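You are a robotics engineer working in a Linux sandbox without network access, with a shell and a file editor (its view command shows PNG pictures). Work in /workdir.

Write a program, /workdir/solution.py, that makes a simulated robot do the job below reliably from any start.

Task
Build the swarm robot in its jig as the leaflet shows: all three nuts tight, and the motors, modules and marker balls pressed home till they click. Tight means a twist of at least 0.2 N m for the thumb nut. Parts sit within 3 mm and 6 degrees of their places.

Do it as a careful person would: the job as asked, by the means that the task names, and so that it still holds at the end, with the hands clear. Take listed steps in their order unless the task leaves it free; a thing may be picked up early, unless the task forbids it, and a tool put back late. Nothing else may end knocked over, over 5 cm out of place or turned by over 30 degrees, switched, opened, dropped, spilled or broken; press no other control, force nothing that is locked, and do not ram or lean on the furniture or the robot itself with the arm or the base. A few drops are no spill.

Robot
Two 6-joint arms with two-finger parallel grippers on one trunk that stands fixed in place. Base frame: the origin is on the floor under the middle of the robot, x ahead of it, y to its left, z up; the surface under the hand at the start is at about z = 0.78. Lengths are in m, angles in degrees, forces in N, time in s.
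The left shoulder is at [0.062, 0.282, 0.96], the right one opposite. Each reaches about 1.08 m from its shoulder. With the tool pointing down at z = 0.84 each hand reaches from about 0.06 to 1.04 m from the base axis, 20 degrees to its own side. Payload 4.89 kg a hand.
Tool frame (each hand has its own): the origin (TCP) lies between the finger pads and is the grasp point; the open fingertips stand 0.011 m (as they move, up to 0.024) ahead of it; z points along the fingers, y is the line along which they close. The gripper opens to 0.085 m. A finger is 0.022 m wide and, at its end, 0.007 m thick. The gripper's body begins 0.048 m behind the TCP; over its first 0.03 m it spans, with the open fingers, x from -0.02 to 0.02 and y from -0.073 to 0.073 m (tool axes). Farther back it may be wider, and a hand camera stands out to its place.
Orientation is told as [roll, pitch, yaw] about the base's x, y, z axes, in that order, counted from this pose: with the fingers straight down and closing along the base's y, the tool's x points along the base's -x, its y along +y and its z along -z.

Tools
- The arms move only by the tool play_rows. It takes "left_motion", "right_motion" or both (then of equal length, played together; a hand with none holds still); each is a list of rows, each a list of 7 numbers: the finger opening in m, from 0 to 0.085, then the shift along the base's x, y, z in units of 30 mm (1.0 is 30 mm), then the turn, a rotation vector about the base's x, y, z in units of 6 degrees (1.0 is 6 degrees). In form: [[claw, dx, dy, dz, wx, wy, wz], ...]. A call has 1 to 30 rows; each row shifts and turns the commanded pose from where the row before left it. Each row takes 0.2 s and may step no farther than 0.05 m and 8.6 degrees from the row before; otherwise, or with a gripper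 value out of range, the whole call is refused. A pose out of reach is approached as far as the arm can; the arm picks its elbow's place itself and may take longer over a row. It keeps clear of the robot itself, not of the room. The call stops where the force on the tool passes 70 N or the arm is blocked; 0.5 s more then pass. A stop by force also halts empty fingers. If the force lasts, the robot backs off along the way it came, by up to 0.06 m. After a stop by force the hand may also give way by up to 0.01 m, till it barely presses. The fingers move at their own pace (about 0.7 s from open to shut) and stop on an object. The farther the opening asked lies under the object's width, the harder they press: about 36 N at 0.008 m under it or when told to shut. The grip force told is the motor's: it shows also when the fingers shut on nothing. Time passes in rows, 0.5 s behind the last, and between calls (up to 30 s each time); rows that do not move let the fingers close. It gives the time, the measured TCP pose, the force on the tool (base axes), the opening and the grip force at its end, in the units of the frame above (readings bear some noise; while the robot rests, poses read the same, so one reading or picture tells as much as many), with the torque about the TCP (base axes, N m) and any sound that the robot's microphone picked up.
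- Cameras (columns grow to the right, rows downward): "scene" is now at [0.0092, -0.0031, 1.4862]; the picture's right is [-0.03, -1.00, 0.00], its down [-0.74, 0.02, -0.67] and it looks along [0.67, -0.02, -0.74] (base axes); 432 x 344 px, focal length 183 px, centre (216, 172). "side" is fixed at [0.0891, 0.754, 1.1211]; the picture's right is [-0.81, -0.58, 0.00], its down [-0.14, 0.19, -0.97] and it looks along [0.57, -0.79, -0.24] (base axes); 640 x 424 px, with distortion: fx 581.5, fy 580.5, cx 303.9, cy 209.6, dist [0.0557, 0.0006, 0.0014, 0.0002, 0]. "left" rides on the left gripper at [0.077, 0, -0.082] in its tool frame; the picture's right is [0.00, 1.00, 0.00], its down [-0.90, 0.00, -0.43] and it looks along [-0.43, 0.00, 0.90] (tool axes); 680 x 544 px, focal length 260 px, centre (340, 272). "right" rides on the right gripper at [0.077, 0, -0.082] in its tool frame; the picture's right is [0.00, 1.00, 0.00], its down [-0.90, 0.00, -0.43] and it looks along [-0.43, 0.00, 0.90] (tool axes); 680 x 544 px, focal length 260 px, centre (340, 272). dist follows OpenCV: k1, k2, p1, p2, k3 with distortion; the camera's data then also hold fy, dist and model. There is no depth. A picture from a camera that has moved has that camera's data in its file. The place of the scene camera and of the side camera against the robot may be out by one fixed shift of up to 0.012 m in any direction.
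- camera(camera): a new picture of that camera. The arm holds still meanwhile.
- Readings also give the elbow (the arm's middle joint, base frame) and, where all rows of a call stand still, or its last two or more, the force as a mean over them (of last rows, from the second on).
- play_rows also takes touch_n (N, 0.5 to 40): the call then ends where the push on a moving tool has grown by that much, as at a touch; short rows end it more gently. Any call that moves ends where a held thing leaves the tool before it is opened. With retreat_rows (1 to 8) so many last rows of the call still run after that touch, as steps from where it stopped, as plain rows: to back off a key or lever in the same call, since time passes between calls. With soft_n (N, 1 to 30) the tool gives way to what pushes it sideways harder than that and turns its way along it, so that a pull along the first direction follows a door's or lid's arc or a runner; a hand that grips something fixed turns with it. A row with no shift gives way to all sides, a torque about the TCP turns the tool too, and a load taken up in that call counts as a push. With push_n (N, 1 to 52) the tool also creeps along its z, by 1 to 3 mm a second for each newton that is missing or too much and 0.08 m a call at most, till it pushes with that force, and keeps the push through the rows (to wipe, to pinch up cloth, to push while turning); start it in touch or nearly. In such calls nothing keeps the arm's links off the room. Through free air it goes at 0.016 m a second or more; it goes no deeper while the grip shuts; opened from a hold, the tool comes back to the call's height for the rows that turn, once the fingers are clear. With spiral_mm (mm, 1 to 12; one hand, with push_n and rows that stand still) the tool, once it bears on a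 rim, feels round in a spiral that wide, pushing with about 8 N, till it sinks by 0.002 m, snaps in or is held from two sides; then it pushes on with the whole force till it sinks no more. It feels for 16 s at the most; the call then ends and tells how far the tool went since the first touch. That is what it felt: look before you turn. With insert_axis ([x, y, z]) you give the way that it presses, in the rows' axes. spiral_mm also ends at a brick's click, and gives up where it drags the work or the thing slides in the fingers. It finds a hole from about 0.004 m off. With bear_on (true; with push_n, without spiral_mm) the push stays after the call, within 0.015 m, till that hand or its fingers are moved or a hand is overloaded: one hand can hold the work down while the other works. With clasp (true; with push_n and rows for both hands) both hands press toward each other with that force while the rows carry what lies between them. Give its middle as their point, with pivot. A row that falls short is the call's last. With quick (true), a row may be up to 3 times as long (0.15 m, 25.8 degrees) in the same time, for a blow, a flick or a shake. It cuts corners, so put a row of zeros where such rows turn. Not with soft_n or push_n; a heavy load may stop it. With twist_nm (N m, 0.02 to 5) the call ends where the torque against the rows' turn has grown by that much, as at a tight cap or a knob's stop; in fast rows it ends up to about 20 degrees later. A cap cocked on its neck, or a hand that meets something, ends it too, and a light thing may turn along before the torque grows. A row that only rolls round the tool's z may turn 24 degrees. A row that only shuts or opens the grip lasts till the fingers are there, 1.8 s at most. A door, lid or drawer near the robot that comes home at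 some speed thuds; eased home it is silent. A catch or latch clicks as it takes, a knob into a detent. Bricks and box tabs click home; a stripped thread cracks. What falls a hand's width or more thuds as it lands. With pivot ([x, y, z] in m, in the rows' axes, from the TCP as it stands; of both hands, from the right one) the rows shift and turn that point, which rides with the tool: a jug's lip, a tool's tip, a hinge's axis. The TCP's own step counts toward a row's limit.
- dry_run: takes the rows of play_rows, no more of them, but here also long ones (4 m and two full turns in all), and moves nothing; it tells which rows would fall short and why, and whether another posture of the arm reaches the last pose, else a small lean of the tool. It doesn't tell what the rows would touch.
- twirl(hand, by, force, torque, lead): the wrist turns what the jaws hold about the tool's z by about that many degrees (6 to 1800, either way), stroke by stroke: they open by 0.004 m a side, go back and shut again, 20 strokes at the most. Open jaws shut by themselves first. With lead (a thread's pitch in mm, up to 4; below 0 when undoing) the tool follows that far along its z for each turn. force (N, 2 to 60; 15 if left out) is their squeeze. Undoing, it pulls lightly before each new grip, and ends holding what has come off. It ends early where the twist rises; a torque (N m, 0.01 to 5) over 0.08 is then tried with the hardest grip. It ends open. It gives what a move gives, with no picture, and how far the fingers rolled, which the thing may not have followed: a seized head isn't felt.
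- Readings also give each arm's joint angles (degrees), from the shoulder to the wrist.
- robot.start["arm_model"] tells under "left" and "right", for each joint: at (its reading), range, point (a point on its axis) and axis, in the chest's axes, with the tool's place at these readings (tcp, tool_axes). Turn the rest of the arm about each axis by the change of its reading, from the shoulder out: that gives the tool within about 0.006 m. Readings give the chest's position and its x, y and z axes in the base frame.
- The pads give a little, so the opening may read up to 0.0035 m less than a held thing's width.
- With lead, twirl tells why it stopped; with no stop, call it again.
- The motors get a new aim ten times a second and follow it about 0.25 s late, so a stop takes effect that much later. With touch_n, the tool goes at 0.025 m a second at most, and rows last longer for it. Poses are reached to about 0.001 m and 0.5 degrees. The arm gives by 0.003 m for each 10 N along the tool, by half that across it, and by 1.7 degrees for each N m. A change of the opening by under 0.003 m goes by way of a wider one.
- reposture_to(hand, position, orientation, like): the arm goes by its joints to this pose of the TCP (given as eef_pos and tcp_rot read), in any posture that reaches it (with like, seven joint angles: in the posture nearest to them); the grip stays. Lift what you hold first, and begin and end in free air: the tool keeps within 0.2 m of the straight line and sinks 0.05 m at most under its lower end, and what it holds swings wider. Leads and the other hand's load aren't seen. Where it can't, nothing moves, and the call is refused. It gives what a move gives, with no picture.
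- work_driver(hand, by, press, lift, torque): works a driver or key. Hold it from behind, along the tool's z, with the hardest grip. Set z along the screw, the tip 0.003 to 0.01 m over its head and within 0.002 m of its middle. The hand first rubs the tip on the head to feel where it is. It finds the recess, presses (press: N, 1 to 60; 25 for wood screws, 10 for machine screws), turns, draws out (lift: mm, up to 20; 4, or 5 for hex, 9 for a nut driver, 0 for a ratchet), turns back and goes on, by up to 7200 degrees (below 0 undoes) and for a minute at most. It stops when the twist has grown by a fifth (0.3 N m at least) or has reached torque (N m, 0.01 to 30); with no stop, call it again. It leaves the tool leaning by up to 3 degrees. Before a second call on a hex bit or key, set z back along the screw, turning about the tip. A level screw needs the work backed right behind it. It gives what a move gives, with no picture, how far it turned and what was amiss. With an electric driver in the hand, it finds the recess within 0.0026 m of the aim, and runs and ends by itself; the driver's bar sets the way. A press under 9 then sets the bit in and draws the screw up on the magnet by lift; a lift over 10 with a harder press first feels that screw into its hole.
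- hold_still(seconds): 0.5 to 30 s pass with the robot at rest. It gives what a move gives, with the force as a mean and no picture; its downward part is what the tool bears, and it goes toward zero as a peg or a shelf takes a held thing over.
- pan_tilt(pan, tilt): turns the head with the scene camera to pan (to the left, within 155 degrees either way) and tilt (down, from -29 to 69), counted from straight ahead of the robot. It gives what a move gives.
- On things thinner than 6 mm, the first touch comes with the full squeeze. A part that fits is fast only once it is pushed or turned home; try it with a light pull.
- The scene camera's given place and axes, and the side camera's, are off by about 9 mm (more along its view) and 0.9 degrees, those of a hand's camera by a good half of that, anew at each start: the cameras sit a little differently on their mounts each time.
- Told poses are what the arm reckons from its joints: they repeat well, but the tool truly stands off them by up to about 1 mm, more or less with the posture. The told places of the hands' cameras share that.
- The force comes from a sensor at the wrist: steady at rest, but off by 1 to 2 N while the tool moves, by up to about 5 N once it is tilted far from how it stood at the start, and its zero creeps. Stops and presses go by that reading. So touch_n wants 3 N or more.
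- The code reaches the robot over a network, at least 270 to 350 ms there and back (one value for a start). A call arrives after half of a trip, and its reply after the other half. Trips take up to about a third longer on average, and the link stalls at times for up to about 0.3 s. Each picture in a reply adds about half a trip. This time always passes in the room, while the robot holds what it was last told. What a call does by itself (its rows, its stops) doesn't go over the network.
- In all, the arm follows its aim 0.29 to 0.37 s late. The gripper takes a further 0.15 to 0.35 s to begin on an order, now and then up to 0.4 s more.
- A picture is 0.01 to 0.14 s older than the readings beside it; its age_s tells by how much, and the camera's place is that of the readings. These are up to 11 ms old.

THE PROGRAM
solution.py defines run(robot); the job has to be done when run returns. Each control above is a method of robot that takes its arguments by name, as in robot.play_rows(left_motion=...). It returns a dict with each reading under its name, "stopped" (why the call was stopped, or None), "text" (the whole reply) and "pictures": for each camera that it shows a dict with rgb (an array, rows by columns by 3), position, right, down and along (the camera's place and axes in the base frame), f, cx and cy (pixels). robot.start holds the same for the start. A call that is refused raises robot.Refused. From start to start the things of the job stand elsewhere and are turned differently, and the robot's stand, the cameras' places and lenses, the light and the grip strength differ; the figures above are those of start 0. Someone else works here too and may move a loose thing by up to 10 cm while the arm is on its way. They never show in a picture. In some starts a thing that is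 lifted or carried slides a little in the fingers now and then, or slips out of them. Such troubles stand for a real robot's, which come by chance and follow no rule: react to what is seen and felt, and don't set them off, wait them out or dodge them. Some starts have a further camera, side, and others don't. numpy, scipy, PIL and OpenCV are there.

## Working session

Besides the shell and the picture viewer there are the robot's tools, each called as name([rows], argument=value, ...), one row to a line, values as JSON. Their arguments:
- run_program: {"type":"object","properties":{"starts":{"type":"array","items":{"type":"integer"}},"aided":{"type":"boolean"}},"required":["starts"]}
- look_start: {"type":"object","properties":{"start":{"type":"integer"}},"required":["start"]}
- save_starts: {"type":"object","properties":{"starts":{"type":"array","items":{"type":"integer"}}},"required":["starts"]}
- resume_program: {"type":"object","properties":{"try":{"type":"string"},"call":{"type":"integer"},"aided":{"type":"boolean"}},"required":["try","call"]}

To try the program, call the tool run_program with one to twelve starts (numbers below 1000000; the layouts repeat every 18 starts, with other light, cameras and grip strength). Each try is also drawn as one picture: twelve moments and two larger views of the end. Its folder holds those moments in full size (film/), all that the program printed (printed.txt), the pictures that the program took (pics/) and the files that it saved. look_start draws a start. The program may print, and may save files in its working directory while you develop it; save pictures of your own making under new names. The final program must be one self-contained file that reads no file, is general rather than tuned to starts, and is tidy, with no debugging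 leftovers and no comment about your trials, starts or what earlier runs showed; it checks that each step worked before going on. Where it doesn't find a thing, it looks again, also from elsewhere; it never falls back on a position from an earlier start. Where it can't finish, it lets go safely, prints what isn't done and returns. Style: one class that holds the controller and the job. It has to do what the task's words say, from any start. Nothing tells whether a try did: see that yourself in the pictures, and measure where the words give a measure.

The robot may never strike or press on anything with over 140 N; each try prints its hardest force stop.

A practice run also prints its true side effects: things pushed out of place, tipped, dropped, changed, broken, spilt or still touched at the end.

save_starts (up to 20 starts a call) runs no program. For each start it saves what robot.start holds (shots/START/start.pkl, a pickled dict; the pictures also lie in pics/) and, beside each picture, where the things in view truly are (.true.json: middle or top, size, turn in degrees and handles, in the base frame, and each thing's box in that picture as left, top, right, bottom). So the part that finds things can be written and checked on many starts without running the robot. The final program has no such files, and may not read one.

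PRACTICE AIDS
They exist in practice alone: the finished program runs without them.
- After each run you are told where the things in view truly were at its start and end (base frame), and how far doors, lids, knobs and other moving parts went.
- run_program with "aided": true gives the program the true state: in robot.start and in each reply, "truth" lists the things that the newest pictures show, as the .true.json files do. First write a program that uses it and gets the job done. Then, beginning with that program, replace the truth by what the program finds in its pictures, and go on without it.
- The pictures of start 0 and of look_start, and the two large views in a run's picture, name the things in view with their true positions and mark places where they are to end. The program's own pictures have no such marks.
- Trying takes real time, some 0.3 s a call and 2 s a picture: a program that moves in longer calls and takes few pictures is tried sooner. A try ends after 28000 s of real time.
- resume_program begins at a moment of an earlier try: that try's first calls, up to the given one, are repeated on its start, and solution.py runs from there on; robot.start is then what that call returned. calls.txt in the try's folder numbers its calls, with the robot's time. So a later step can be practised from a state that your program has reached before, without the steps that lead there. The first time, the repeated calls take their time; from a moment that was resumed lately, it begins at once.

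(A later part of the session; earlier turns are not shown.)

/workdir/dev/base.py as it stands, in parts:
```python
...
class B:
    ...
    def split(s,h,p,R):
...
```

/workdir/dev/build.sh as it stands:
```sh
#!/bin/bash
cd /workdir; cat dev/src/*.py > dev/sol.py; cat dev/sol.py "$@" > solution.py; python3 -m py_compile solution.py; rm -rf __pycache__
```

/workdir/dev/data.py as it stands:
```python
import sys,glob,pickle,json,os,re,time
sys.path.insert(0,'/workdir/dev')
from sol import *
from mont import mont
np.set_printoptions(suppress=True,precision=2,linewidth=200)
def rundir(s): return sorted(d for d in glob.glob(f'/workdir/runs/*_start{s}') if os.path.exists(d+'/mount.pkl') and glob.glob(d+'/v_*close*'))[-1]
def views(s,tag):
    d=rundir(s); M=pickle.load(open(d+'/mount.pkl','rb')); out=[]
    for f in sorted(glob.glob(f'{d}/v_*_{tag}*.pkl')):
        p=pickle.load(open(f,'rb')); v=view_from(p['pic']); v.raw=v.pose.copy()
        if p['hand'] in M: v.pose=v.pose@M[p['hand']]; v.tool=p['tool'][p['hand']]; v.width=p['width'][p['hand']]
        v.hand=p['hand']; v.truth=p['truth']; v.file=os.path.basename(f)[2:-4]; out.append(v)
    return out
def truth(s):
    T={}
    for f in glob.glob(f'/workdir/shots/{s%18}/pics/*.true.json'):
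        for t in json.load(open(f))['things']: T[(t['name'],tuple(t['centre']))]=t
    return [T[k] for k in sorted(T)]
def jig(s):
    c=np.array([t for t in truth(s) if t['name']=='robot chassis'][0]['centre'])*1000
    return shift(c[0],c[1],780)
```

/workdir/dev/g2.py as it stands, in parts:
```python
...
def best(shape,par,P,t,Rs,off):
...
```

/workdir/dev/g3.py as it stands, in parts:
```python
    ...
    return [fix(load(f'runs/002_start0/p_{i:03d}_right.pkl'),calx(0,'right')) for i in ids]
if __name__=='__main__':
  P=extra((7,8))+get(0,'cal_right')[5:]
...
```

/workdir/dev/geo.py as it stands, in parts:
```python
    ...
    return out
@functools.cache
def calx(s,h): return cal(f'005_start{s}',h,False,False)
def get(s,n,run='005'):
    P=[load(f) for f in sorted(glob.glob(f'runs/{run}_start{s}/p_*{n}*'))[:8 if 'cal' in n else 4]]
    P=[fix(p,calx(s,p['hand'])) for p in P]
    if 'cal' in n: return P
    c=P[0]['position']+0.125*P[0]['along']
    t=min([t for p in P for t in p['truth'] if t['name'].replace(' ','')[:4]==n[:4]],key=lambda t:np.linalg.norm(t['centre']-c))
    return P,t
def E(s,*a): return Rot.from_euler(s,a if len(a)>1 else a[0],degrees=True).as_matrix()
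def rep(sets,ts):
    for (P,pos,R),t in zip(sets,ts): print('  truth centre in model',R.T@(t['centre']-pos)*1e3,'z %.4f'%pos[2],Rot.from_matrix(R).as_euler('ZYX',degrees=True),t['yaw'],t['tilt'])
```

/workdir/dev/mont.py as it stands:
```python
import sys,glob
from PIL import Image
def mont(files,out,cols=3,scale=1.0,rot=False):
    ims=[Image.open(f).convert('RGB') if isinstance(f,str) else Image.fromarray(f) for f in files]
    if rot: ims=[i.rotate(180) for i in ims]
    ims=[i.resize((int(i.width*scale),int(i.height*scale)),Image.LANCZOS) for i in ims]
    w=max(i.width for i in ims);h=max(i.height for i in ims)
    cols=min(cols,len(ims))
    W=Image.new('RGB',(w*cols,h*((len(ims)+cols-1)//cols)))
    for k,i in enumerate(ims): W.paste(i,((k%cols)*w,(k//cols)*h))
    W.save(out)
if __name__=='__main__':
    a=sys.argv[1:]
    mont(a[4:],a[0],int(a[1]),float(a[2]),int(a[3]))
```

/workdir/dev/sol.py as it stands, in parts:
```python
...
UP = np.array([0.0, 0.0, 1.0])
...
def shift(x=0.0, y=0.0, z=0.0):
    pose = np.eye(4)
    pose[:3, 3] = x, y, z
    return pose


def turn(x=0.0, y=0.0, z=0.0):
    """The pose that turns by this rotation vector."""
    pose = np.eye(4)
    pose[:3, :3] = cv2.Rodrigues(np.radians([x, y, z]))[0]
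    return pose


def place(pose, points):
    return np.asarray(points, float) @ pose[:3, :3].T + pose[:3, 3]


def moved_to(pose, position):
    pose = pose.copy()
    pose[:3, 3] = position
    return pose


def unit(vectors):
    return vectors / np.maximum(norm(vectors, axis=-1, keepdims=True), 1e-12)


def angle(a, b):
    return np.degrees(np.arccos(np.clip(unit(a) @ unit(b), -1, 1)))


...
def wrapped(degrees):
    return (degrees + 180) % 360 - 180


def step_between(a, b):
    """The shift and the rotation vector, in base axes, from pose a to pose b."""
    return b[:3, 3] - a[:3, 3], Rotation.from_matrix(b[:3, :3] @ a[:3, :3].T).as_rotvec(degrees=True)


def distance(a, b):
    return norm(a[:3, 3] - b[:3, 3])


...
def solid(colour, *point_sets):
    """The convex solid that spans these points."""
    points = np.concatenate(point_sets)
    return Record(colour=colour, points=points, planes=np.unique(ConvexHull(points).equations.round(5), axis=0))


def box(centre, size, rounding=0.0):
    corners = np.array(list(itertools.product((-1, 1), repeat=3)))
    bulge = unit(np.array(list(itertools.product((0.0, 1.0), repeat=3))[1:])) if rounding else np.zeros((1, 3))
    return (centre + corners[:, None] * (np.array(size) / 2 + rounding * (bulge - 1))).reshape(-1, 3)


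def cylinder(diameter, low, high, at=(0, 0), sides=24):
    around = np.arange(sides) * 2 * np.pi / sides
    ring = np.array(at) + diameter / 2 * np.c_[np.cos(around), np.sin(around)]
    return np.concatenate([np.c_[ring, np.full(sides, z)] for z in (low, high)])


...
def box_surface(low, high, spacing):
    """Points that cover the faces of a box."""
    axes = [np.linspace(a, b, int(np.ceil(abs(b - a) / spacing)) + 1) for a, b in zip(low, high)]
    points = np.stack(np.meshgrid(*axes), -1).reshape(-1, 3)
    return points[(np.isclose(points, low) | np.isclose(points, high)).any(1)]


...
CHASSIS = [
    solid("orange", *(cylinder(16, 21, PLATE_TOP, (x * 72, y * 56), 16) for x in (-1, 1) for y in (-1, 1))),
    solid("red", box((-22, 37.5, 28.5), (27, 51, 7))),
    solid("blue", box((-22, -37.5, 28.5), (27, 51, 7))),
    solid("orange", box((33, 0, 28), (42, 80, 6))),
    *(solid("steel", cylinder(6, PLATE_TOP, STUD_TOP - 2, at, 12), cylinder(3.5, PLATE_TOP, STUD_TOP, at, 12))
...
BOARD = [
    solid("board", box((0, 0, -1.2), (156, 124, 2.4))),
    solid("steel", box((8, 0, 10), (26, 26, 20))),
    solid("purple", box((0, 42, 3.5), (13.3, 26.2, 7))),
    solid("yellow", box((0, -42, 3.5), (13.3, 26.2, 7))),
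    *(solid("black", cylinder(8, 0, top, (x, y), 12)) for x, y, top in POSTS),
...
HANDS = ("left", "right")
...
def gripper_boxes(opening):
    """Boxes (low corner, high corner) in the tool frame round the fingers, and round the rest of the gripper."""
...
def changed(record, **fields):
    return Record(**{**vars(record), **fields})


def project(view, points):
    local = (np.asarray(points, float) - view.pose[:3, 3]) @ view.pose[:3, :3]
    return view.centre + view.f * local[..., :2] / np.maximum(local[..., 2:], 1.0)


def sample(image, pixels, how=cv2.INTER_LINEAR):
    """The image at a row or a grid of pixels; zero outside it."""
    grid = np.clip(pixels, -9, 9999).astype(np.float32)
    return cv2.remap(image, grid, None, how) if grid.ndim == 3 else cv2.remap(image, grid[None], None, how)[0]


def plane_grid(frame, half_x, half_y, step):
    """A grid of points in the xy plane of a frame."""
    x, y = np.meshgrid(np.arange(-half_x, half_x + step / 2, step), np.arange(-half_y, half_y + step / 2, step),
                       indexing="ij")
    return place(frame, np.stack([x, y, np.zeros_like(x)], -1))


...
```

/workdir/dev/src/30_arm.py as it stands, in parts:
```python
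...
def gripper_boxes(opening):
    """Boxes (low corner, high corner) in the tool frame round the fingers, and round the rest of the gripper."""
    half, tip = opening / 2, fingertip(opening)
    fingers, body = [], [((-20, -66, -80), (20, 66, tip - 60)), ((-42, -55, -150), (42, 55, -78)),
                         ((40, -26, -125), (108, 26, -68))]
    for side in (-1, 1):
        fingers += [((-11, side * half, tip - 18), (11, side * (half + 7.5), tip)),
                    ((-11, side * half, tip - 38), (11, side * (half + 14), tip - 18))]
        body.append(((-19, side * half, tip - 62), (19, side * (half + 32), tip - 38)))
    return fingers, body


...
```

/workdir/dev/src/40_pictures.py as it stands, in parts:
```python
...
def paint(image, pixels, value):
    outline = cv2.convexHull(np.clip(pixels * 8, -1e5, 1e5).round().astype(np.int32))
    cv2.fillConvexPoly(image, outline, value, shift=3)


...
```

View /workdir/pics/m.png

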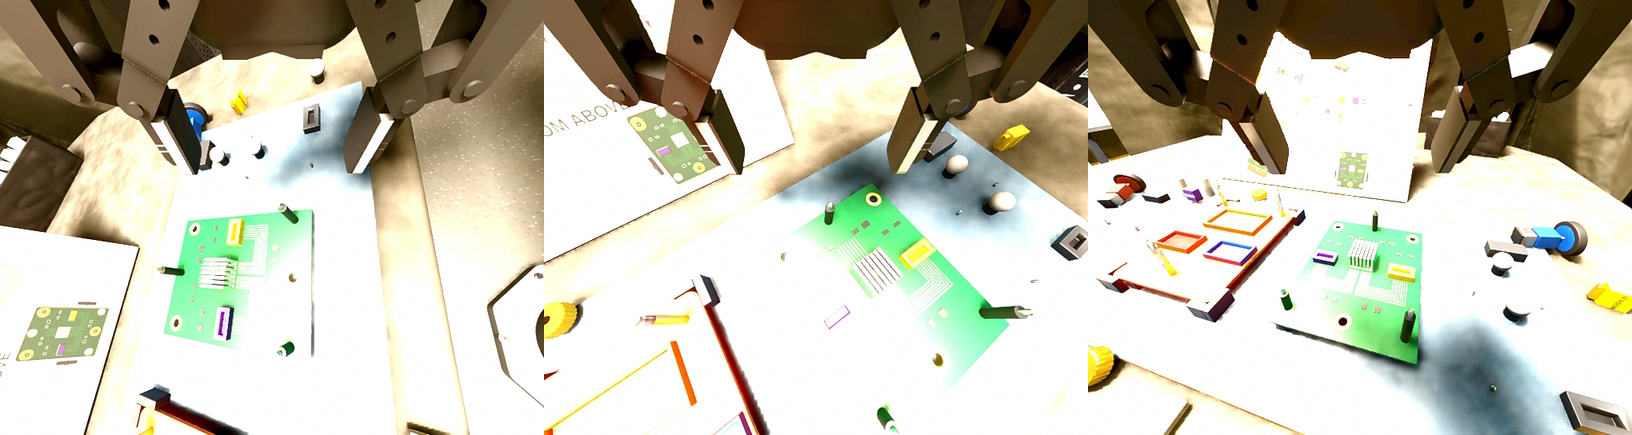

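```bash
cd /workdir/dev; python3 -c "
from data import *
o=[]
for s in (18,20,21,22,23,25,26,27,29,30,32,33):
  V=views(s,'survey'); o+=[V[1].rgb,V[7].rgb]
  V=views(s,'')[1:]
  for h in HANDS: print(s,h[0],' '.join('%d/%d'%(v.rgb.mean(),100*(v.rgb.min(2)>250).mean()) for v in V if v.hand==h)[:150])
mont(o,'../pics/m.png',8,0.33,True)
"; ls ../runs/007_start20/pics | head -8; cat ../runs/007_start20/pics/*003*json | head -30
```

```text
18 l 107/0 111/0 94/0 91/0 121/0 104/0 120/0 120/2 113/0 104/0 109/0 122/0 98/0 113/6 125/0 118/0 80/0 76/0 122/0 108/0 91/0 111/0 121/0 117/0 110/0 115/0 
18 r 108/0 116/0 115/0 109/0 119/0 105/0 110/0 116/0 97/0 95/0 90/0 102/0 106/0 90/0 84/0 99/0 82/0 101/0 114/0 90/0 87/0 105/0 88/0 71/0
20 l 85/0 84/0 78/0 83/0 88/0 99/0 96/0 111/0 94/0 85/0 75/0 97/0 82/0 84/0 65/0 91/0 65/0 70/0 72/0 78/0 88/0 87/0 93/0 102/0 81/0 84/0 93/0 80/0 88/0 101
20 r 191/49 187/37 193/47 180/44 189/47 181/48 185/34 200/52 180/42 162/36 154/22 176/33 157/31 177/36 145/28 168/38 144/23 151/26 165/33 150/29 139/26 166
21 l 112/7 103/0 85/0 94/0 112/3 112/4 107/0 123/0 119/2 100/0 101/0 109/0 96/0 116/2 104/1 100/0 108/0 86/0 108/1 75/0 73/0 102/0 102/0 81/0 125/4 109/3 9
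21 r 114/4 110/0 116/0 102/0 96/0 103/0 99/0 126/0 109/0 81/0 87/0 89/0 84/0 74/0 66/0 121/0 109/0 105/0 88/0 85/0 75/0 108/0 83/0 92/0
22 l 116/0 102/0 90/0 99/0 114/0 120/0 122/0 131/0 121/0 121/0 110/0 115/0 97/0 100/0 121/0 122/0 91/0 78/0 108/0 119/0 94/0 125/0 102/0 85/0 111/0 129/0 9
22 r 123/0 119/0 119/0 110/0 116/0 114/0 128/0 128/0 125/0 98/0 95/0 118/0 100/0 88/0 79/0 93/0 101/0 75/0 110/0 97/0 106/0 126/0 124/0 124/0
23 l 94/0 81/0 64/0 81/0 78/0 89/0 83/0 96/0 87/0 80/0 78/0 77/0 74/0 79/0 63/0 80/0 75/0 60/0 66/0 80/0 69/0 80/0 80/0 68/0 77/0 87/0 73/0 91/0 80/0 73/0
23 r 92/0 74/0 85/0 69/0 79/0 83/0 69/0 83/0 81/0 57/0 56/0 68/0 61/0 72/0 49/0 58/0 71/0 52/0 53/0 44/0 42/0 62/0 37/0 54/0
25 l 124/0 110/0 132/0 117/0 120/0 113/0 132/0 138/0 131/0 118/0 105/0 125/0 101/0 116/0 102/0 110/0 123/0 96/0 104/0 122/0 108/0 133/0 132/0 134/0 105/0 1
25 r 116/0 117/0 123/0 122/2 120/0 107/0 126/0 135/0 121/0 101/0 106/0 100/0 107/0 97/0 95/0 111/0 95/0 103/0 98/0 89/0 90/0 109/0 91/0 102/0 125/0 132/0 1
26 l 84/0 79/0 77/0 80/0 81/0 80/0 98/0 92/0 81/0 72/0 77/0 83/0 61/0 62/0 82/0 69/0 82/0 66/0 71/0 79/0 57/0 61/0 78/0 87/0 87/0 90/0 67/0
26 r 81/0 91/0 90/0 82/0 84/0 78/0 82/0 98/0 88/0 61/0 61/0 72/0 63/0 61/0 49/0 66/0 55/0 51/0 98/0 79/0 86/0 76/0 89/0 68/0 83/0 65/0 69/0
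27 l 134/0 141/3 122/0 114/0 137/0 137/0 144/0 152/0 143/0 129/0 140/1 132/0 105/0 118/0 101/0 111/0 128/1 91/0 137/0 105/0 98/0 130/0 135/0 131/0 124/0 11
27 r 120/0 121/0 133/0 117/0 123/0 118/0 123/0 139/0 129/0 106/4 94/0 105/0 105/0 83/0 85/0 110/0 104/0 101/0 103/0 81/0 86/0
29 l 103/0 88/0 96/0 86/0 102/0 106/0 98/0 122/0 109/0 88/0 87/0 100/0 78/0 100/0 69/0 93/0 88/0 77/0 86/0 94/0 77/0 98/0 101/0 89/0 76/0 102/0 98/0 97/0 9
29 r 97/0 89/0 109/0 101/0 104/0 99/0 97/0 115/0 109/0 67/0 70/0 88/0 81/0 71/0 74/0 75/0 70/0 75/0 78/0 75/0 66/0
30 l 95/1 96/0 98/1 89/2 114/2 103/0 101/0 101/0 111/0 106/0 110/0 115/0 98/0 116/0 80/0 102/0 114/0 86/0 88/0 96/0 86/0 111/0 90/0 81/0 90/0 94/0 108/0 10
30 r 114/2 121/5 116/0 104/0 106/0 94/0 114/1 112/0 111/0 99/0 84/0 99/0 95/0 78/0 73/1 105/1 84/0 77/1 100/0 92/0 75/0 99/0 110/0 91/1
32 l 81/0 80/0 66/0 81/0 81/0 92/0 76/0 94/0 86/0 74/0 74/0 83/0 65/0 87/0 58/0 81/0 82/0 66/0 76/0 67/0 56/0 73/0 80/0 82/0 69/0 83/0 60/0 71/0 80/0 70/0
32 r 91/0 87/0 94/0 89/0 92/0 84/0 84/0 95/0 84/0 64/0 61/0 74/0 80/0 59/0 57/0 66/0 73/0 56/0 75/0 63/0 58/0
33 l 88/0 81/0 75/0 84/0 73/0 80/0 87/0 95/0 87/0 78/0 84/0 79/0 81/0 76/0 61/0 68/0 80/0 60/0 65/0 73/0 83/0 98/0 82/0 68/0 73/0 78/0 92/0 86/0 79/0 81/0
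33 r 116/4 101/0 100/0 101/0 100/0 96/0 85/0 111/0 95/0 69/0 70/0 84/0 66/0 75/0 60/0 74/0 58/0 59/0 80/0 51/0 66/0
000_left.json
000_left.png
000_right.json
000_right.png
000_scene.json
000_scene.png
000_side.json
000_side.pngcat: '../runs/007_start20/pics/*003*json': No such file or directory
```

View /workdir/pics/m.png

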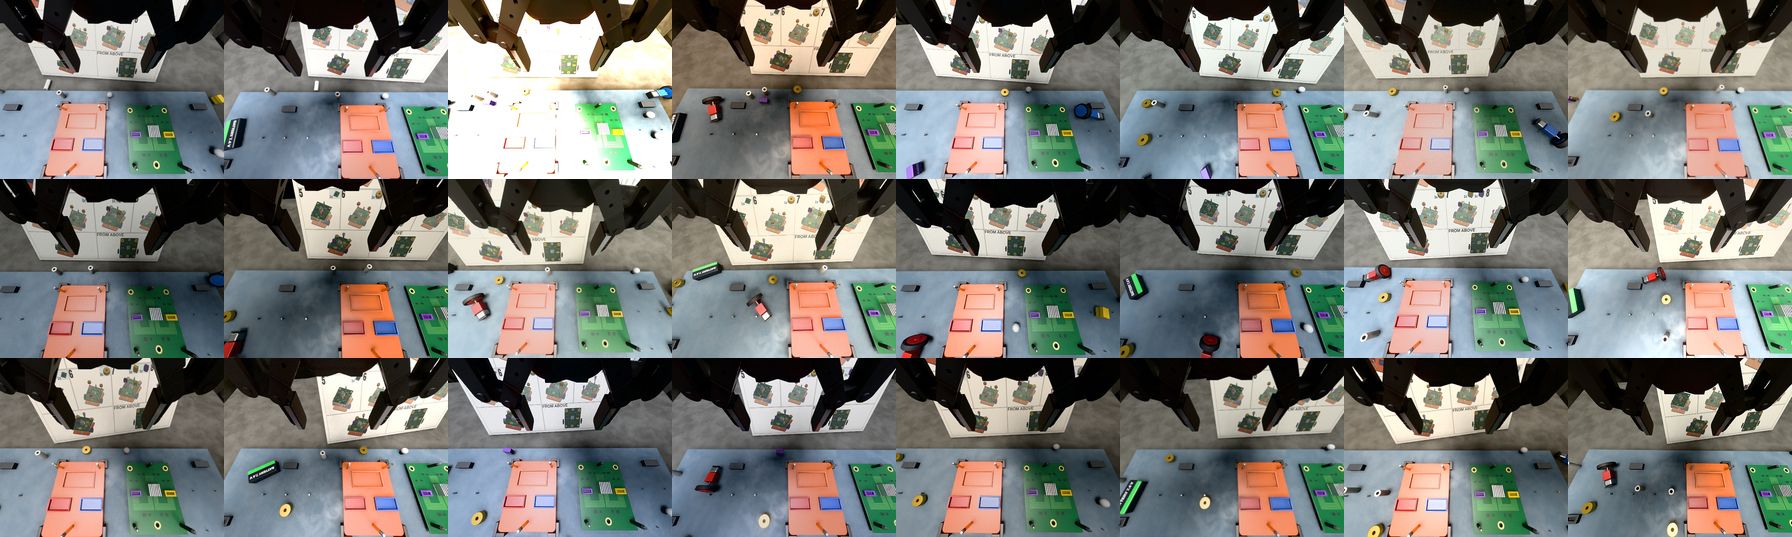

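```bash
cd /workdir/dev; python3 -c "
from data import *
mont(['../runs/007_start20/pics/000_right.png','../runs/007_start20/pics/000_left.png','../shots/2/pics/000_right.png',views(20,'over')[0].rgb],'../pics/m.png',4,0.6,True)
for f in sorted(glob.glob('../shots/*/pics/000_[lr]*.png')+glob.glob('../runs/00[78]*/pics/000_[lr]*.png')):
    a=cv2.imread(f); print(f.split('/')[2][-2:]+f.split('_')[-1][0],'%d/%d'%(a.mean(),100*(a.min(2)>250).mean()),end='  ')
"; ls ../runs/007_start20/pics | wc -l;  cat ../runs/007_start20/pics/000_right.json
```

```text
18l 120/0  18r 108/0  20l 80/0  20r 182/48  23l 76/0  23r 69/0  21l 107/0  21r 92/0  22l 130/0  22r 107/0  25l 119/0  25r 118/0  26l 78/0  26r 80/0  27l 121/0  27r 114/0  29l 95/0  29r 111/0  30l 111/0  30r 99/0  32l 80/0  32r 89/0  33l 79/0  33r 90/0  0l 70/0  0r 66/0  1l 70/0  1r 71/0  10l 102/0  10r 92/0  11l 83/0  11r 93/0  12l 105/0  12r 94/0  13l 88/0  13r 84/0  14l 72/0  14r 82/0  15l 80/0  15r 68/0  16l 113/0  16r 101/0  17l 163/5  17r 143/0  2l 100/0  2r 85/0  3l 73/0  3r 88/0  4l 114/0  4r 100/0  5l 68/0  5r 68/0  6l 100/0  6r 105/0  7l 104/0  7r 99/0  8l 87/0  8r 96/0  9l 132/0  9r 138/6  118
{"position": [0.5199, -0.2111, 1.1364], "right": [0.0012, 1.0, -0.0], "down": [0.9029, -0.0011, 0.4298], "along": [0.4298, -0.0005, -0.9029], "f": 259.9, "cx": 340.0, "cy": 272.0, "age_s": 0.067}
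```

View /workdir/pics/m.png

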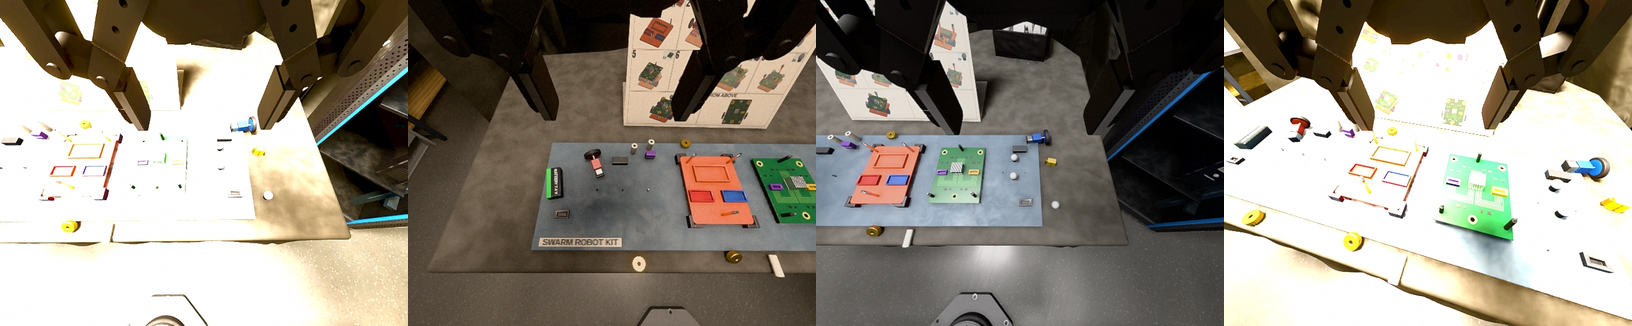

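save_starts(starts=[20,36,37,38,39,40,41,42,43,44,45,46,47,48,49,50,51,52,53,54])

```text
shots/20: start.pkl, pics/000_scene.true.json, pics/000_right.true.json, pics/000_left.true.json, pics/000_side.true.json
shots/36: start.pkl, pics/000_scene.true.json, pics/000_right.true.json, pics/000_left.true.json, pics/000_side.true.json
shots/37: start.pkl, pics/000_scene.true.json, pics/000_right.true.json, pics/000_left.true.json, pics/000_side.true.json
shots/38: start.pkl, pics/000_scene.true.json, pics/000_right.true.json, pics/000_left.true.json, pics/000_side.true.json
shots/39: start.pkl, pics/000_scene.true.json, pics/000_right.true.json, pics/000_left.true.json, pics/000_side.true.json
shots/40: start.pkl, pics/000_scene.true.json, pics/000_right.true.json, pics/000_left.true.json, pics/000_side.true.json
shots/41: start.pkl, pics/000_scene.true.json, pics/000_right.true.json, pics/000_left.true.json, pics/000_side.true.json
shots/42: start.pkl, pics/000_scene.true.json, pics/000_right.true.json, pics/000_left.true.json, pics/000_side.true.json
shots/43: start.pkl, pics/000_scene.true.json, pics/000_right.true.json, pics/000_left.true.json, pics/000_side.true.json
shots/44: start.pkl, pics/000_scene.true.json, pics/000_right.true.json, pics/000_left.true.json, pics/000_side.true.json
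shots/45: start.pkl, pics/000_scene.true.json, pics/000_right.true.json, pics/000_left.true.json, pics/000_side.true.json
shots/46: start.pkl, pics/000_scene.true.json, pics/000_right.true.json, pics/000_left.true.json, pics/000_side.true.json
shots/47: start.pkl, pics/000_scene.true.json, pics/000_right.true.json, pics/000_left.true.json, pics/000_side.true.json
shots/48: start.pkl, pics/000_scene.true.json, pics/000_right.true.json, pics/000_left.true.json, pics/000_side.true.json
shots/49: start.pkl, pics/000_scene.true.json, pics/000_right.true.json, pics/000_left.true.json, pics/000_side.true.json
shots/50: start.pkl, pics/000_scene.true.json, pics/000_right.true.json, pics/000_left.true.json, pics/000_side.true.json
shots/51: start.pkl, pics/000_scene.true.json, pics/000_right.true.json, pics/000_left.true.json, pics/000_side.true.json
shots/52: start.pkl, pics/000_scene.true.json, pics/000_right.true.json, pics/000_left.true.json, pics/000_side.true.json
shots/53: start.pkl, pics/000_scene.true.json, pics/000_right.true.json, pics/000_left.true.json, pics/000_side.true.json
shots/54: start.pkl, pics/000_scene.true.json, pics/000_right.true.json, pics/000_left.true.json, pics/000_side.true.json
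```

```bash
cd /workdir/dev; python3 -c "
from data import *
for s in [20]+list(range(36,55)):
  for h in ('left','right','scene'):
    a=cv2.imread(f'../shots/{s}/pics/000_{h}.png'); print(s,h[0],'%d/%d'%(a.mean(),100*(a.min(2)>250).mean()),end='  ')
"
```

```text
20 l 80/0  20 r 182/48  20 s 98/3  36 l 56/0  36 r 59/0  36 s 60/0  37 l 72/0  37 r 77/0  37 s 85/0  38 l 83/0  38 r 81/0  38 s 102/3  39 l 98/0  39 r 68/0  39 s 97/4  40 l 68/0  40 r 60/0  40 s 62/0  41 l 71/0  41 r 60/0  41 s 79/0  42 l 115/0  42 r 103/0  42 s 86/0  43 l 115/0  43 r 119/0  43 s 101/0  44 l 75/0  44 r 69/0  44 s 87/2  45 l 152/7  45 r 119/5  45 s 94/0  46 l 114/0  46 r 146/7  46 s 104/0  47 l 88/0  47 r 100/0  47 s 96/2  48 l 90/0  48 r 94/0  48 s 93/0  49 l 89/0  49 r 80/0  49 s 98/5  50 l 70/0  50 r 66/0  50 s 84/0  51 l 101/0  51 r 88/0  51 s 105/0  52 l 107/0  52 r 103/0  52 s 95/0  53 l 67/0  53 r 69/0  53 s 72/2  54 l 57/0  54 r 69/0  54 s 62/0  
```

```bash
cd /workdir
cd dev; cat > t4.py <<'E'
from data import *
S=(18,21,22,23,25,26,27,29,30,32,33)
G=plane_grid(np.eye(4),160,470,0.5)[::-1,::-1]
out=[]
for z in (9,):
  acc=[]
  for s in S:
    P=place(jig(s)@shift(z=z),G); best=np.full(P.shape[:2],1e9); im=np.zeros(P.shape,np.uint8)
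    for v in views(s,'survey'):
        uv=project(v,P); d=norm(P-v.pose[:3,3],axis=-1); ok=(uv[...,0]>0)&(uv[...,0]<679)&(uv[...,1]>0)&(uv[...,1]<305)&(d<best)
        im[ok]=sample(v.rgb,uv,cv2.INTER_CUBIC)[ok]; best[ok]=d[ok]
    acc.append(im)
  im=np.median(acc,0).astype(np.uint8).copy()
  for y in range(-450,451,50): cv2.putText(im,str(y),(int((470-y)*2)-14,12),0,0.4,(255,255,0)); cv2.line(im,((470-y)*2,14),((470-y)*2,24),(255,255,0))
  for x in range(-150,151,50): cv2.putText(im,str(x),(12,(160-x)*2+4),0,0.4,(255,255,0)); cv2.line(im,(0,(160-x)*2),(10,(160-x)*2),(255,255,0))
  out.append(im)
mont(out,'../pics/m.png',1)
E
python3 t4.py
```

```text
(no output)
```

View /workdir/pics/m.png

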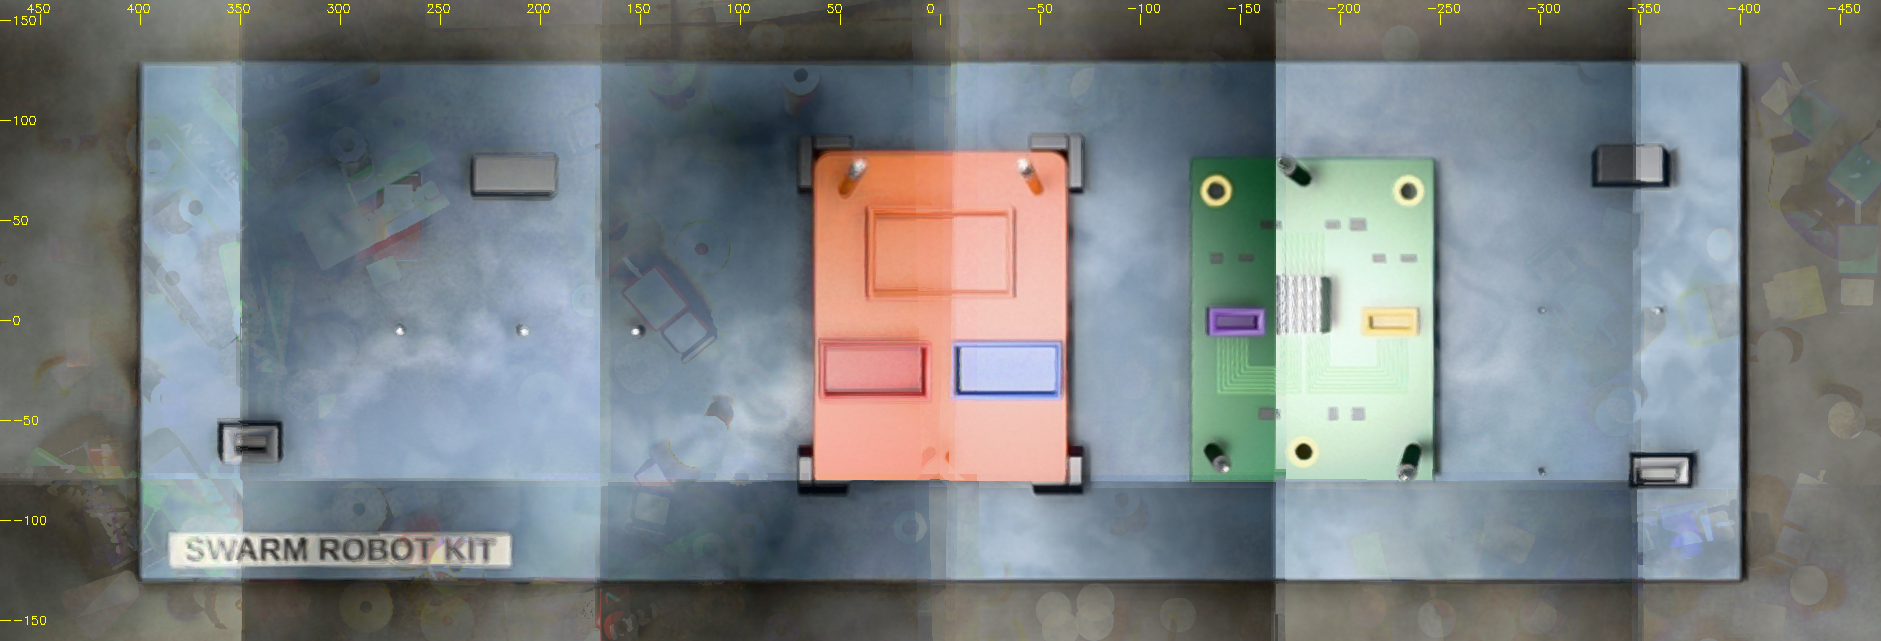

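```bash
cd /workdir/dev; cat > t5.py <<'E'
from data import *
S=(18,20,21,22,23,25,26,27,29,30,32,33)
A=[];B=[];k=0;RR=[]
for s in S:
  V=views(s,'')[1:]
  for h in HANDS:
    for v in V:
      if v.hand==h:
        a=np.zeros((3,3+72)); a[:,:3]=v.tool[:3,:3]; a[:,3+3*k:6+3*k]=np.eye(3); A.append(a); B.append(v.raw[:3,3]-v.tool[:3,3]); RR.append(v.tool[:3,:3].T@v.raw[:3,:3])
    k+=1
A=np.concatenate(A);B=np.concatenate(B); x=np.linalg.lstsq(A,B,rcond=None)[0]; print(x[:3],(A@x-B).reshape(-1,3).std(0),x[3:].reshape(-1,3).mean(0),x[3:].reshape(-1,3).std(0)); print(np.mean(RR,0).round(4).tolist())
# gripper silhouettes
o=[]
for s,i in ((20,0),(25,7),(29,0)):
  v=views(s,'cal')[i]; im=(255*(v.rgb/255)**0.6).astype(np.uint8)
  for lo,hi in sum(gripper_boxes(85),[]):
    P=place(v.tool,box_surface(lo,hi,10)); P=P[place(inv(v.pose),P)[:,2]>15]
    if len(P) and lo[0]<30: cv2.polylines(im,[cv2.convexHull(project(v,P).round().astype(np.int32))],True,(0,255,255))
  o.append(im[250:])
mont(o,'../pics/m.png',3,0.9,True)
E
python3 t5.py
```

```text
[ 76.89  -0.01 -81.42] [0.2  0.21 0.18] [-0.18  0.27 -0.23] [0.61 0.49 0.17]
[[-0.0001, -0.9026, -0.4304], [1.0, 0.0, -0.0002], [0.0002, -0.4304, 0.9026]]
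```

View /workdir/pics/m.png

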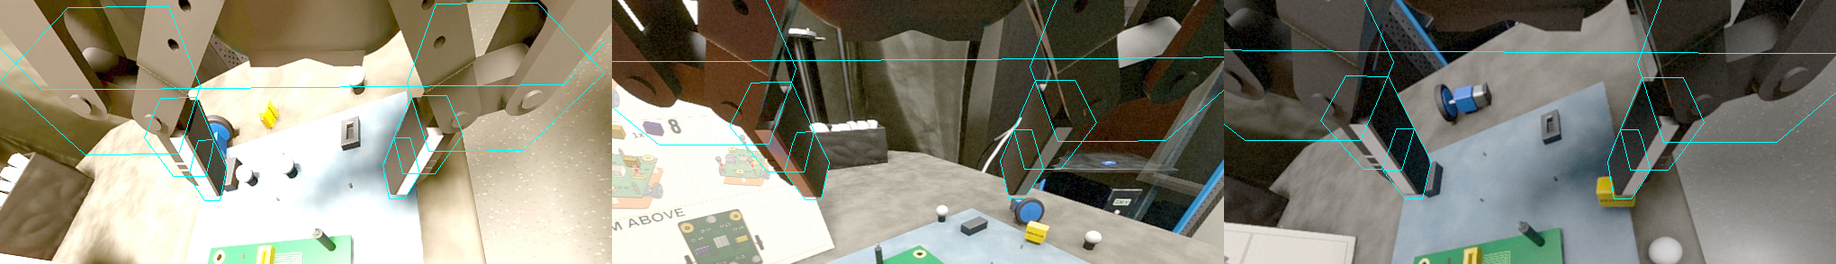

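```bash
cd /workdir/dev; cat > src/50_fitting.py <<'E'

# ---------------------------------------------------------------- fitting models to pictures

# Hue, leeway of the hue, and least saturation of the colours that tell parts apart.
HUES = {"red": (357, 12, 0.3), "orange": (20, 12, 0.3), "brass": (46, 14, 0.3), "yellow": (49, 14, 0.3),
        "lime": (130, 25, 0.3), "board": (138, 25, 0.3), "blue": (214, 20, 0.55), "purple": (266, 22, 0.25)}


def share_of(colour, rgb):
    """How far each pixel has this colour, from 0 to 1."""
    hue, saturation, value = np.moveaxis(cv2.cvtColor(rgb.astype(np.float32), cv2.COLOR_RGB2HSV), -1, 0)
    middle, leeway, least = HUES[colour]
    return (np.clip(2 - np.abs(wrapped(hue - middle)) / leeway * 1.5, 0, 1)
            * np.clip((saturation * value / (value + 10) - least) / 0.16 + 0.5, 0, 1))


def hidden_by(block, points, eye):
    """Which points a solid hides from the eye."""
    start = points @ block.planes[:, :3].T + block.planes[:, 3] + 0.02
    rate = (eye - points) @ block.planes[:, :3].T + 1e-9
    crossing = -start / rate
    return np.where(rate < 0, crossing, 0).max(1).clip(0) < np.where(rate > 0, crossing, 1).min(1)


def outline(solids, pose, view, spacing):
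    """Points along the outlines that a view shows of the solids, each with its outward normal and its colour."""
    eye = place(inv(pose), view.pose[:3, 3])
    points, normals, owners = [], [], []
    for number, block in enumerate(solids):
        hull = cv2.convexHull(project(view, place(pose, block.points)).astype(np.float32), returnPoints=False)[:, 0]
        corners = block.points[hull]
        sides = np.roll(corners, -1, 0) - corners
        across = np.cross(sides, unit(corners - eye))
        lengths = norm(across, axis=1) + 1e-9
        along = np.arange(min(spacing, lengths.sum()) / 2, lengths.sum(), spacing)
        side = np.searchsorted(lengths.cumsum(), along)
        points.append(corners[side] + sides[side] * (1 + (along - lengths.cumsum()[side]) / lengths[side])[:, None])
        normals.append(unit(across)[side])
        owners.append(np.full(len(side), number))
    points, normals, owners = map(np.concatenate, (points, normals, owners))
    hidden = np.any([hidden_by(block, points, eye) & (owners != n) for n, block in enumerate(solids)], axis=0)
    points = place(pose, points[~hidden])
    return Record(points=points, normals=normals[~hidden] @ pose[:3, :3].T,
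                  colours=np.array([block.colour for block in solids])[owners[~hidden]],
                  seen=sample(view.clear, project(view, points), cv2.INTER_NEAREST) > 0)


def edges_near(view, line, leeway):
    """How far outside each point of an outline the picture's nearest edge lies, and how distinct that edge is."""
    sight = line.points - view.pose[:3, 3]
    pixel = np.median(norm(sight, axis=1)) / view.f
    steps = np.arange(-round(7.5 * leeway / pixel) - 4, round(7.5 * leeway / pixel) + 5) * pixel / 3
    along = np.cross(line.normals, unit(sight)) * pixel
    profile = sum(sample(view.rgb, project(view, (line.points + side * along)[:, None]
                                           + steps[:, None] * line.normals[:, None]), cv2.INTER_CUBIC) / 3
                  for side in (-1, 0, 1))
    brightness = (profile[:, 4:] + profile[:, :-4]).mean(2) / 2
    slope = norm(profile[:, 4:] - profile[:, :-4] + profile[:, 3:-1] - profile[:, 1:-3], axis=2)
    peak = (slope >= np.roll(slope, 1, 1)) & (slope >= np.roll(slope, -1, 1))
    distinct = peak * slope ** 2 / (slope ** 2 + (10 + 0.08 * brightness) ** 2)
    best = (distinct * slope ** 0.25 * np.exp(-0.5 * (steps[2:-2] / leeway) ** 2)).argmax(1)
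    return steps[2:-2][best], distinct[np.arange(len(best)), best] * line.seen


def fitted(solids, pose, views, leeways=(2.5, 1.8, 1.2, 0.8, 0.6), freedom=(5, 5, 5, 15, 15, 15), spacing=1.5):
    """The pose, moved until the solids' outlines lie on the pictures' edges.

    `freedom` tells how far off the given pose may be, along and about the base's axes.
    """
    first = pose
    for leeway in leeways:
        stiffness = np.diag(1 / np.square(freedom))
        pull = -stiffness @ np.r_[step_between(first, pose)]
        for view in views:
            line = outline(solids, pose, view, spacing)
            offset, distinct = edges_near(view, line, leeway)
            effect = np.c_[line.normals, np.radians(np.cross(line.points - pose[:3, 3], line.normals))]
            weight = distinct / (1 + (offset / leeway * 2) ** 2) / (2 * leeway) ** 2
            stiffness += effect.T @ (effect * weight[:, None])
            pull += effect.T @ (offset * weight)
        step = np.linalg.solve(stiffness, pull)
        pose = moved_to(turn(*step[3:]) @ pose, pose[:3, 3] + step[:3])
    return pose


def likeness(solids, pose, views, spacing=1.5):
    """How well the pictures bear out that the solids stand at this pose, from 0 to 1."""
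    edges, colours, main = [], [], solids[0].colour
    for view in views:
        line = outline(solids, pose, view, spacing)
        leeway = 0.3 + distance(pose, view.pose) / view.f * 0.5
        offset, distinct = edges_near(view, line, 2 * leeway)
        edges.append((distinct * np.exp(-0.5 * (offset / leeway) ** 2))[line.seen])
        if main in HUES:
            beside = line.points[:, None] + np.array([[-2.0], [2.0]]) * line.normals[:, None]
            share = share_of(main, sample(view.rgb, project(view, beside)) * view.gain)
            colours.append(share[line.seen & (line.colours == main), 0])
    edges = np.concatenate(edges)
    score = edges.sum() / (len(edges) + 10)
    if colours:
        colours = np.concatenate(colours)
        score *= min(1.0, 0.3 + 1.6 * colours.sum() / (len(colours) + 1))
    return score
E
sed -i 's/^LENS = .*/LENS = np.array([76.9, 0.0, -81.45])/' src/30_arm.py
cat >> src/40_pictures.py <<'E'


def mask_gripper(view, tool, opening):
    fingers, body = gripper_boxes(opening)
    for low, high in fingers + body[2:]:
        points = place(tool, box_surface(low, high, 20))
        paint(view.clear, project(view, points[place(inv(view.pose), points)[:, 2] > 15]), 0)
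    view.clear = cv2.erode(view.clear, np.ones((7, 7), np.uint8), borderValue=0)
E
python3 - <<'E'
s=open('/workdir/dev/src/30_arm.py').read()
s=s.replace('''[((-20, -66, -80), (20, 66, tip - 60)), ((-42, -55, -150), (42, 55, -78)),
                         ((40, -26, -125), (108, 26, -68))]''','''[((-42, -55, -150), (42, 55, -78)), ((40, -26, -125), (108, 26, -68)),
                         ((-20, -66, -80), (20, 66, tip - 60))]''')
open('/workdir/dev/src/30_arm.py','w').write(s)
s=open('/workdir/dev/src/40_pictures.py').read()
import re
s=re.sub(r'(?<!ring_)likeness','match',s)
open('/workdir/dev/src/40_pictures.py','w').write(s)
s=open('/workdir/dev/data.py').read()
s=s.replace("v.width=p['width'][p['hand']]","v.width=p['width'][p['hand']]; mask_gripper(v,v.tool,v.width); v.gain=gain(d,p['hand'])")
s+='''
@functools.cache
def gain(d,h): return white_balance(cv2.imread(f'{d}/pics/000_{h}.png')[...,::-1])
def tile(v,c,r,size,things=(),txt=None,sp=None):
    z=unit(c-v.pose[:3,3]); x=unit(np.cross(z,UP+[0.01,0,0])); F=shift(*c); F[:3,0]=np.cross(z,x); F[:3,1]=x
    im=sample(v.rgb,project(v,plane_grid(F,r,r,2*r/(size-1))),cv2.INTER_CUBIC); im=np.ascontiguousarray((255*(im/255)**0.75).astype(np.uint8))
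    d=norm(c-v.pose[:3,3])
    for S,pose in things:
        l=outline(S,pose,v,sp or r*10/size); q=l.points[l.seen]-v.pose[:3,3]; q=q/(q@z)[:,None]*d
        for u in (q@F[:3,[1,0]]/r+1)*(size-1)/2: cv2.circle(im,tuple((u*16).astype(int)),8,(0,255,255),-1,cv2.LINE_AA,4)
    if txt: cv2.putText(im,txt,(2,11),0,0.38,(255,255,0),1,cv2.LINE_AA)
    return im
def seeing(V,c,n=4,m=20):
    ok=[v for v in V if sample(v.clear,project(v,c+m*np.r_[np.eye(3),-np.eye(3)]),cv2.INTER_NEAREST).all()]
    return sorted(ok,key=lambda v:norm(v.pose[:3,3]-c))[:n]
'''
open('/workdir/dev/data.py','w').write(s)
open('/workdir/dev/src/40_pictures.py','a').write('''

def white_balance(rgb):
    """Gains that take the colour cast out of a picture whose surroundings are mostly grey."""
    pixels = rgb[(rgb.min(2) > 30) & (rgb.max(2) < 245)].astype(np.float32)
    return np.median(pixels[:, 1:2] / pixels, axis=0)
''')
E
./build.sh dev/collect.py; cat > t6.py <<'E'
from data import *
for s in (18,20,21,22,23,25,26,27,29,30,32,33): print(s,[gain(rundir(s),h) for h in HANDS])
s=25; V=views(s,'')[1:]; J=jig(s); o=[]
for c,r in (((75,215,12),30),((-60,345,12),22),((0,210,12),14),((75,-345,12),30),((0,-300,12),14),((-80,-64,18),30),((-70,-135,15),30),((-22,-37,28),35)):
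    c=place(J,c); W=[v for v in seeing(V,c,40,10) if angle(v.pose[:3,3]-c,UP)>42][:2]
    o+=[tile(v,c,r,230,[(CHASSIS,J)]) for v in W]
mont(o,'../pics/m.png',8)
E
python3 t6.py
```

```text
18 [array([1.01, 1.  , 1.  ], dtype=float32), array([1.01, 1.  , 1.01], dtype=float32)]
20 [array([0.87, 1.  , 1.22], dtype=float32), array([0.87, 1.  , 1.32], dtype=float32)]
21 [array([1.04, 1.  , 1.03], dtype=float32), array([1.01, 1.  , 1.04], dtype=float32)]
22 [array([0.97, 1.  , 1.09], dtype=float32), array([0.98, 1.  , 1.09], dtype=float32)]
23 [array([0.98, 1.  , 1.1 ], dtype=float32), array([1.02, 1.  , 1.03], dtype=float32)]
25 [array([0.97, 1.  , 1.12], dtype=float32), array([0.98, 1.  , 1.11], dtype=float32)]
26 [array([1.05, 1.  , 1.02], dtype=float32), array([1.03, 1.  , 1.04], dtype=float32)]
27 [array([0.97, 1.  , 1.08], dtype=float32), array([1.01, 1.  , 1.03], dtype=float32)]
29 [array([0.97, 1.  , 1.07], dtype=float32), array([0.97, 1.  , 1.07], dtype=float32)]
30 [array([1.02, 1.  , 0.98], dtype=float32), array([1.03, 1.  , 0.96], dtype=float32)]
32 [array([1.  , 1.  , 1.08], dtype=float32), array([0.97, 1.  , 1.09], dtype=float32)]
33 [array([0.99, 1.  , 1.1 ], dtype=float32), array([0.96, 1.  , 1.11], dtype=float32)]
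```

View /workdir/pics/m.png

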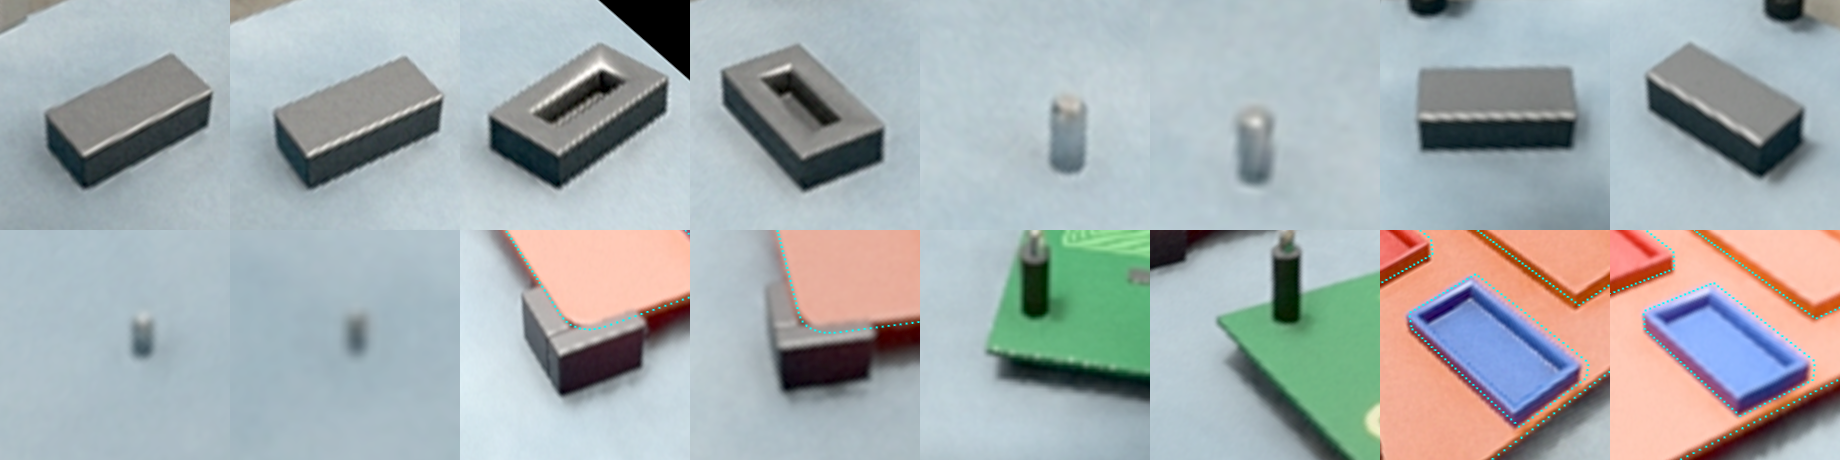

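```bash
cd /workdir/dev; cat > shape.py <<'E'
from data import *
def refit(S,sets,which,its=(2,1.2,0.8,0.6,0.6),repose=True):
    S=list(S)
    for lw in its:
        if repose:
            for a in sets: a[1]=fitted(S,a[1],a[0],(lw,),freedom=(5,5,5,.01,.01,5),spacing=3)
        H=np.tile(np.eye(6)*3,(len(S),1,1)); g=np.zeros((len(S),6)); T=[changed(b,colour=str(i)) for i,b in enumerate(S)]
        for V,pose in sets:
            for v in V:
                l=outline(T,pose,v,1.5); o,w=edges_near(v,l,lw); w=w/(1+(2*o/lw)**2); P=place(inv(pose),l.points); N=l.normals@pose[:3,:3]
                for i in which:
                    k=l.colours==str(i); lo,hi=S[i].points.min(0),S[i].points.max(0); t=(P[k]-lo)/(hi-lo); E=np.c_[N[k]*(1-t),N[k]*t]
                    H[i]+=E.T@(E*w[k,None]); g[i]+=E.T@(o[k]*w[k])
        for i in which:
            x=np.linalg.solve(H[i],g[i]); lo,hi=S[i].points.min(0),S[i].points.max(0); t=(S[i].points-lo)/(hi-lo); S[i]=solid(S[i].colour,S[i].points+x[:3]*(1-t)+x[3:]*t)
    for i in which:
        lo,hi=S[i].points.min(0),S[i].points.max(0); print(i,S[i].colour,'c',(lo+hi)[:2]/2,'size',(hi-lo)[:2],'z',np.r_[lo[2],hi[2]])
    return S
if __name__=='__main__':
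    def mk(F,ss=(22,25,27,29,33)):
        o=[]
        for s in ss:
            V=views(s,'')[1:]
            for h in HANDS: o.append([seeing([v for v in V if v.hand==h],(jig(s)@F)[:3,3],4,60),jig(s)@F,jig(s)@F])
        return o
    sets=mk(np.eye(4)); J=[solid('black',box((x*84,y*58,17),(7,28,16))) for x in (-1,1) for y in (-1,1)]+[solid('black',box((x*76,y*68,17),(24,7,16))) for x in (-1,1) for y in (-1,1)]
    refit(CHASSIS+J,sets,list(range(8))+[11]); A=np.array([np.r_[step_between(a[2],a[1])] for a in sets]); print(A.mean(0),A.std(0))
    sets=mk(shift(0,-185,21.3)); refit(BOARD,sets,range(10)); A=np.array([np.r_[step_between(a[2],a[1])] for a in sets]); print(A.mean(0),A.std(0))
    for b in [box((75,215,14),(18,40,10)),box((75,-345,14),(18,36,10)),box((-60,345,12.5),(18,30,7)),box((-75,-360,12.5),(16,30,7)),cylinder(5,9,19,(0,210)),cylinder(3,9,14,(0,-300)),cylinder(3,9,14,(-75,-300))]:
        refit([solid('x',b)],[[seeing(views(s,'')[1:],place(jig(s),b.mean(0)),8),jig(s)] for s in (22,25,27,29)],[0],repose=False)
E
time python3 shape.py
```

```text
Traceback (most recent call last):
  File "/workdir/dev/shape.py", line 27, in <module>
    refit(CHASSIS+J,sets,list(range(8))+[11]); A=np.array([np.r_[step_between(a[2],a[1])] for a in sets]); print(A.mean(0),A.std(0))
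    ~~~~~^^^^^^^^^^^^^^^^^^^^^^^^^^^^^^^^^^^^
  File "/workdir/dev/shape.py", line 8, in refit
    for V,pose in sets:
        ^^^^^^
ValueError: too many values to unpack (expected 2)

real	0m2.534s
user	0m2.073s
sys	0m0.460s
```

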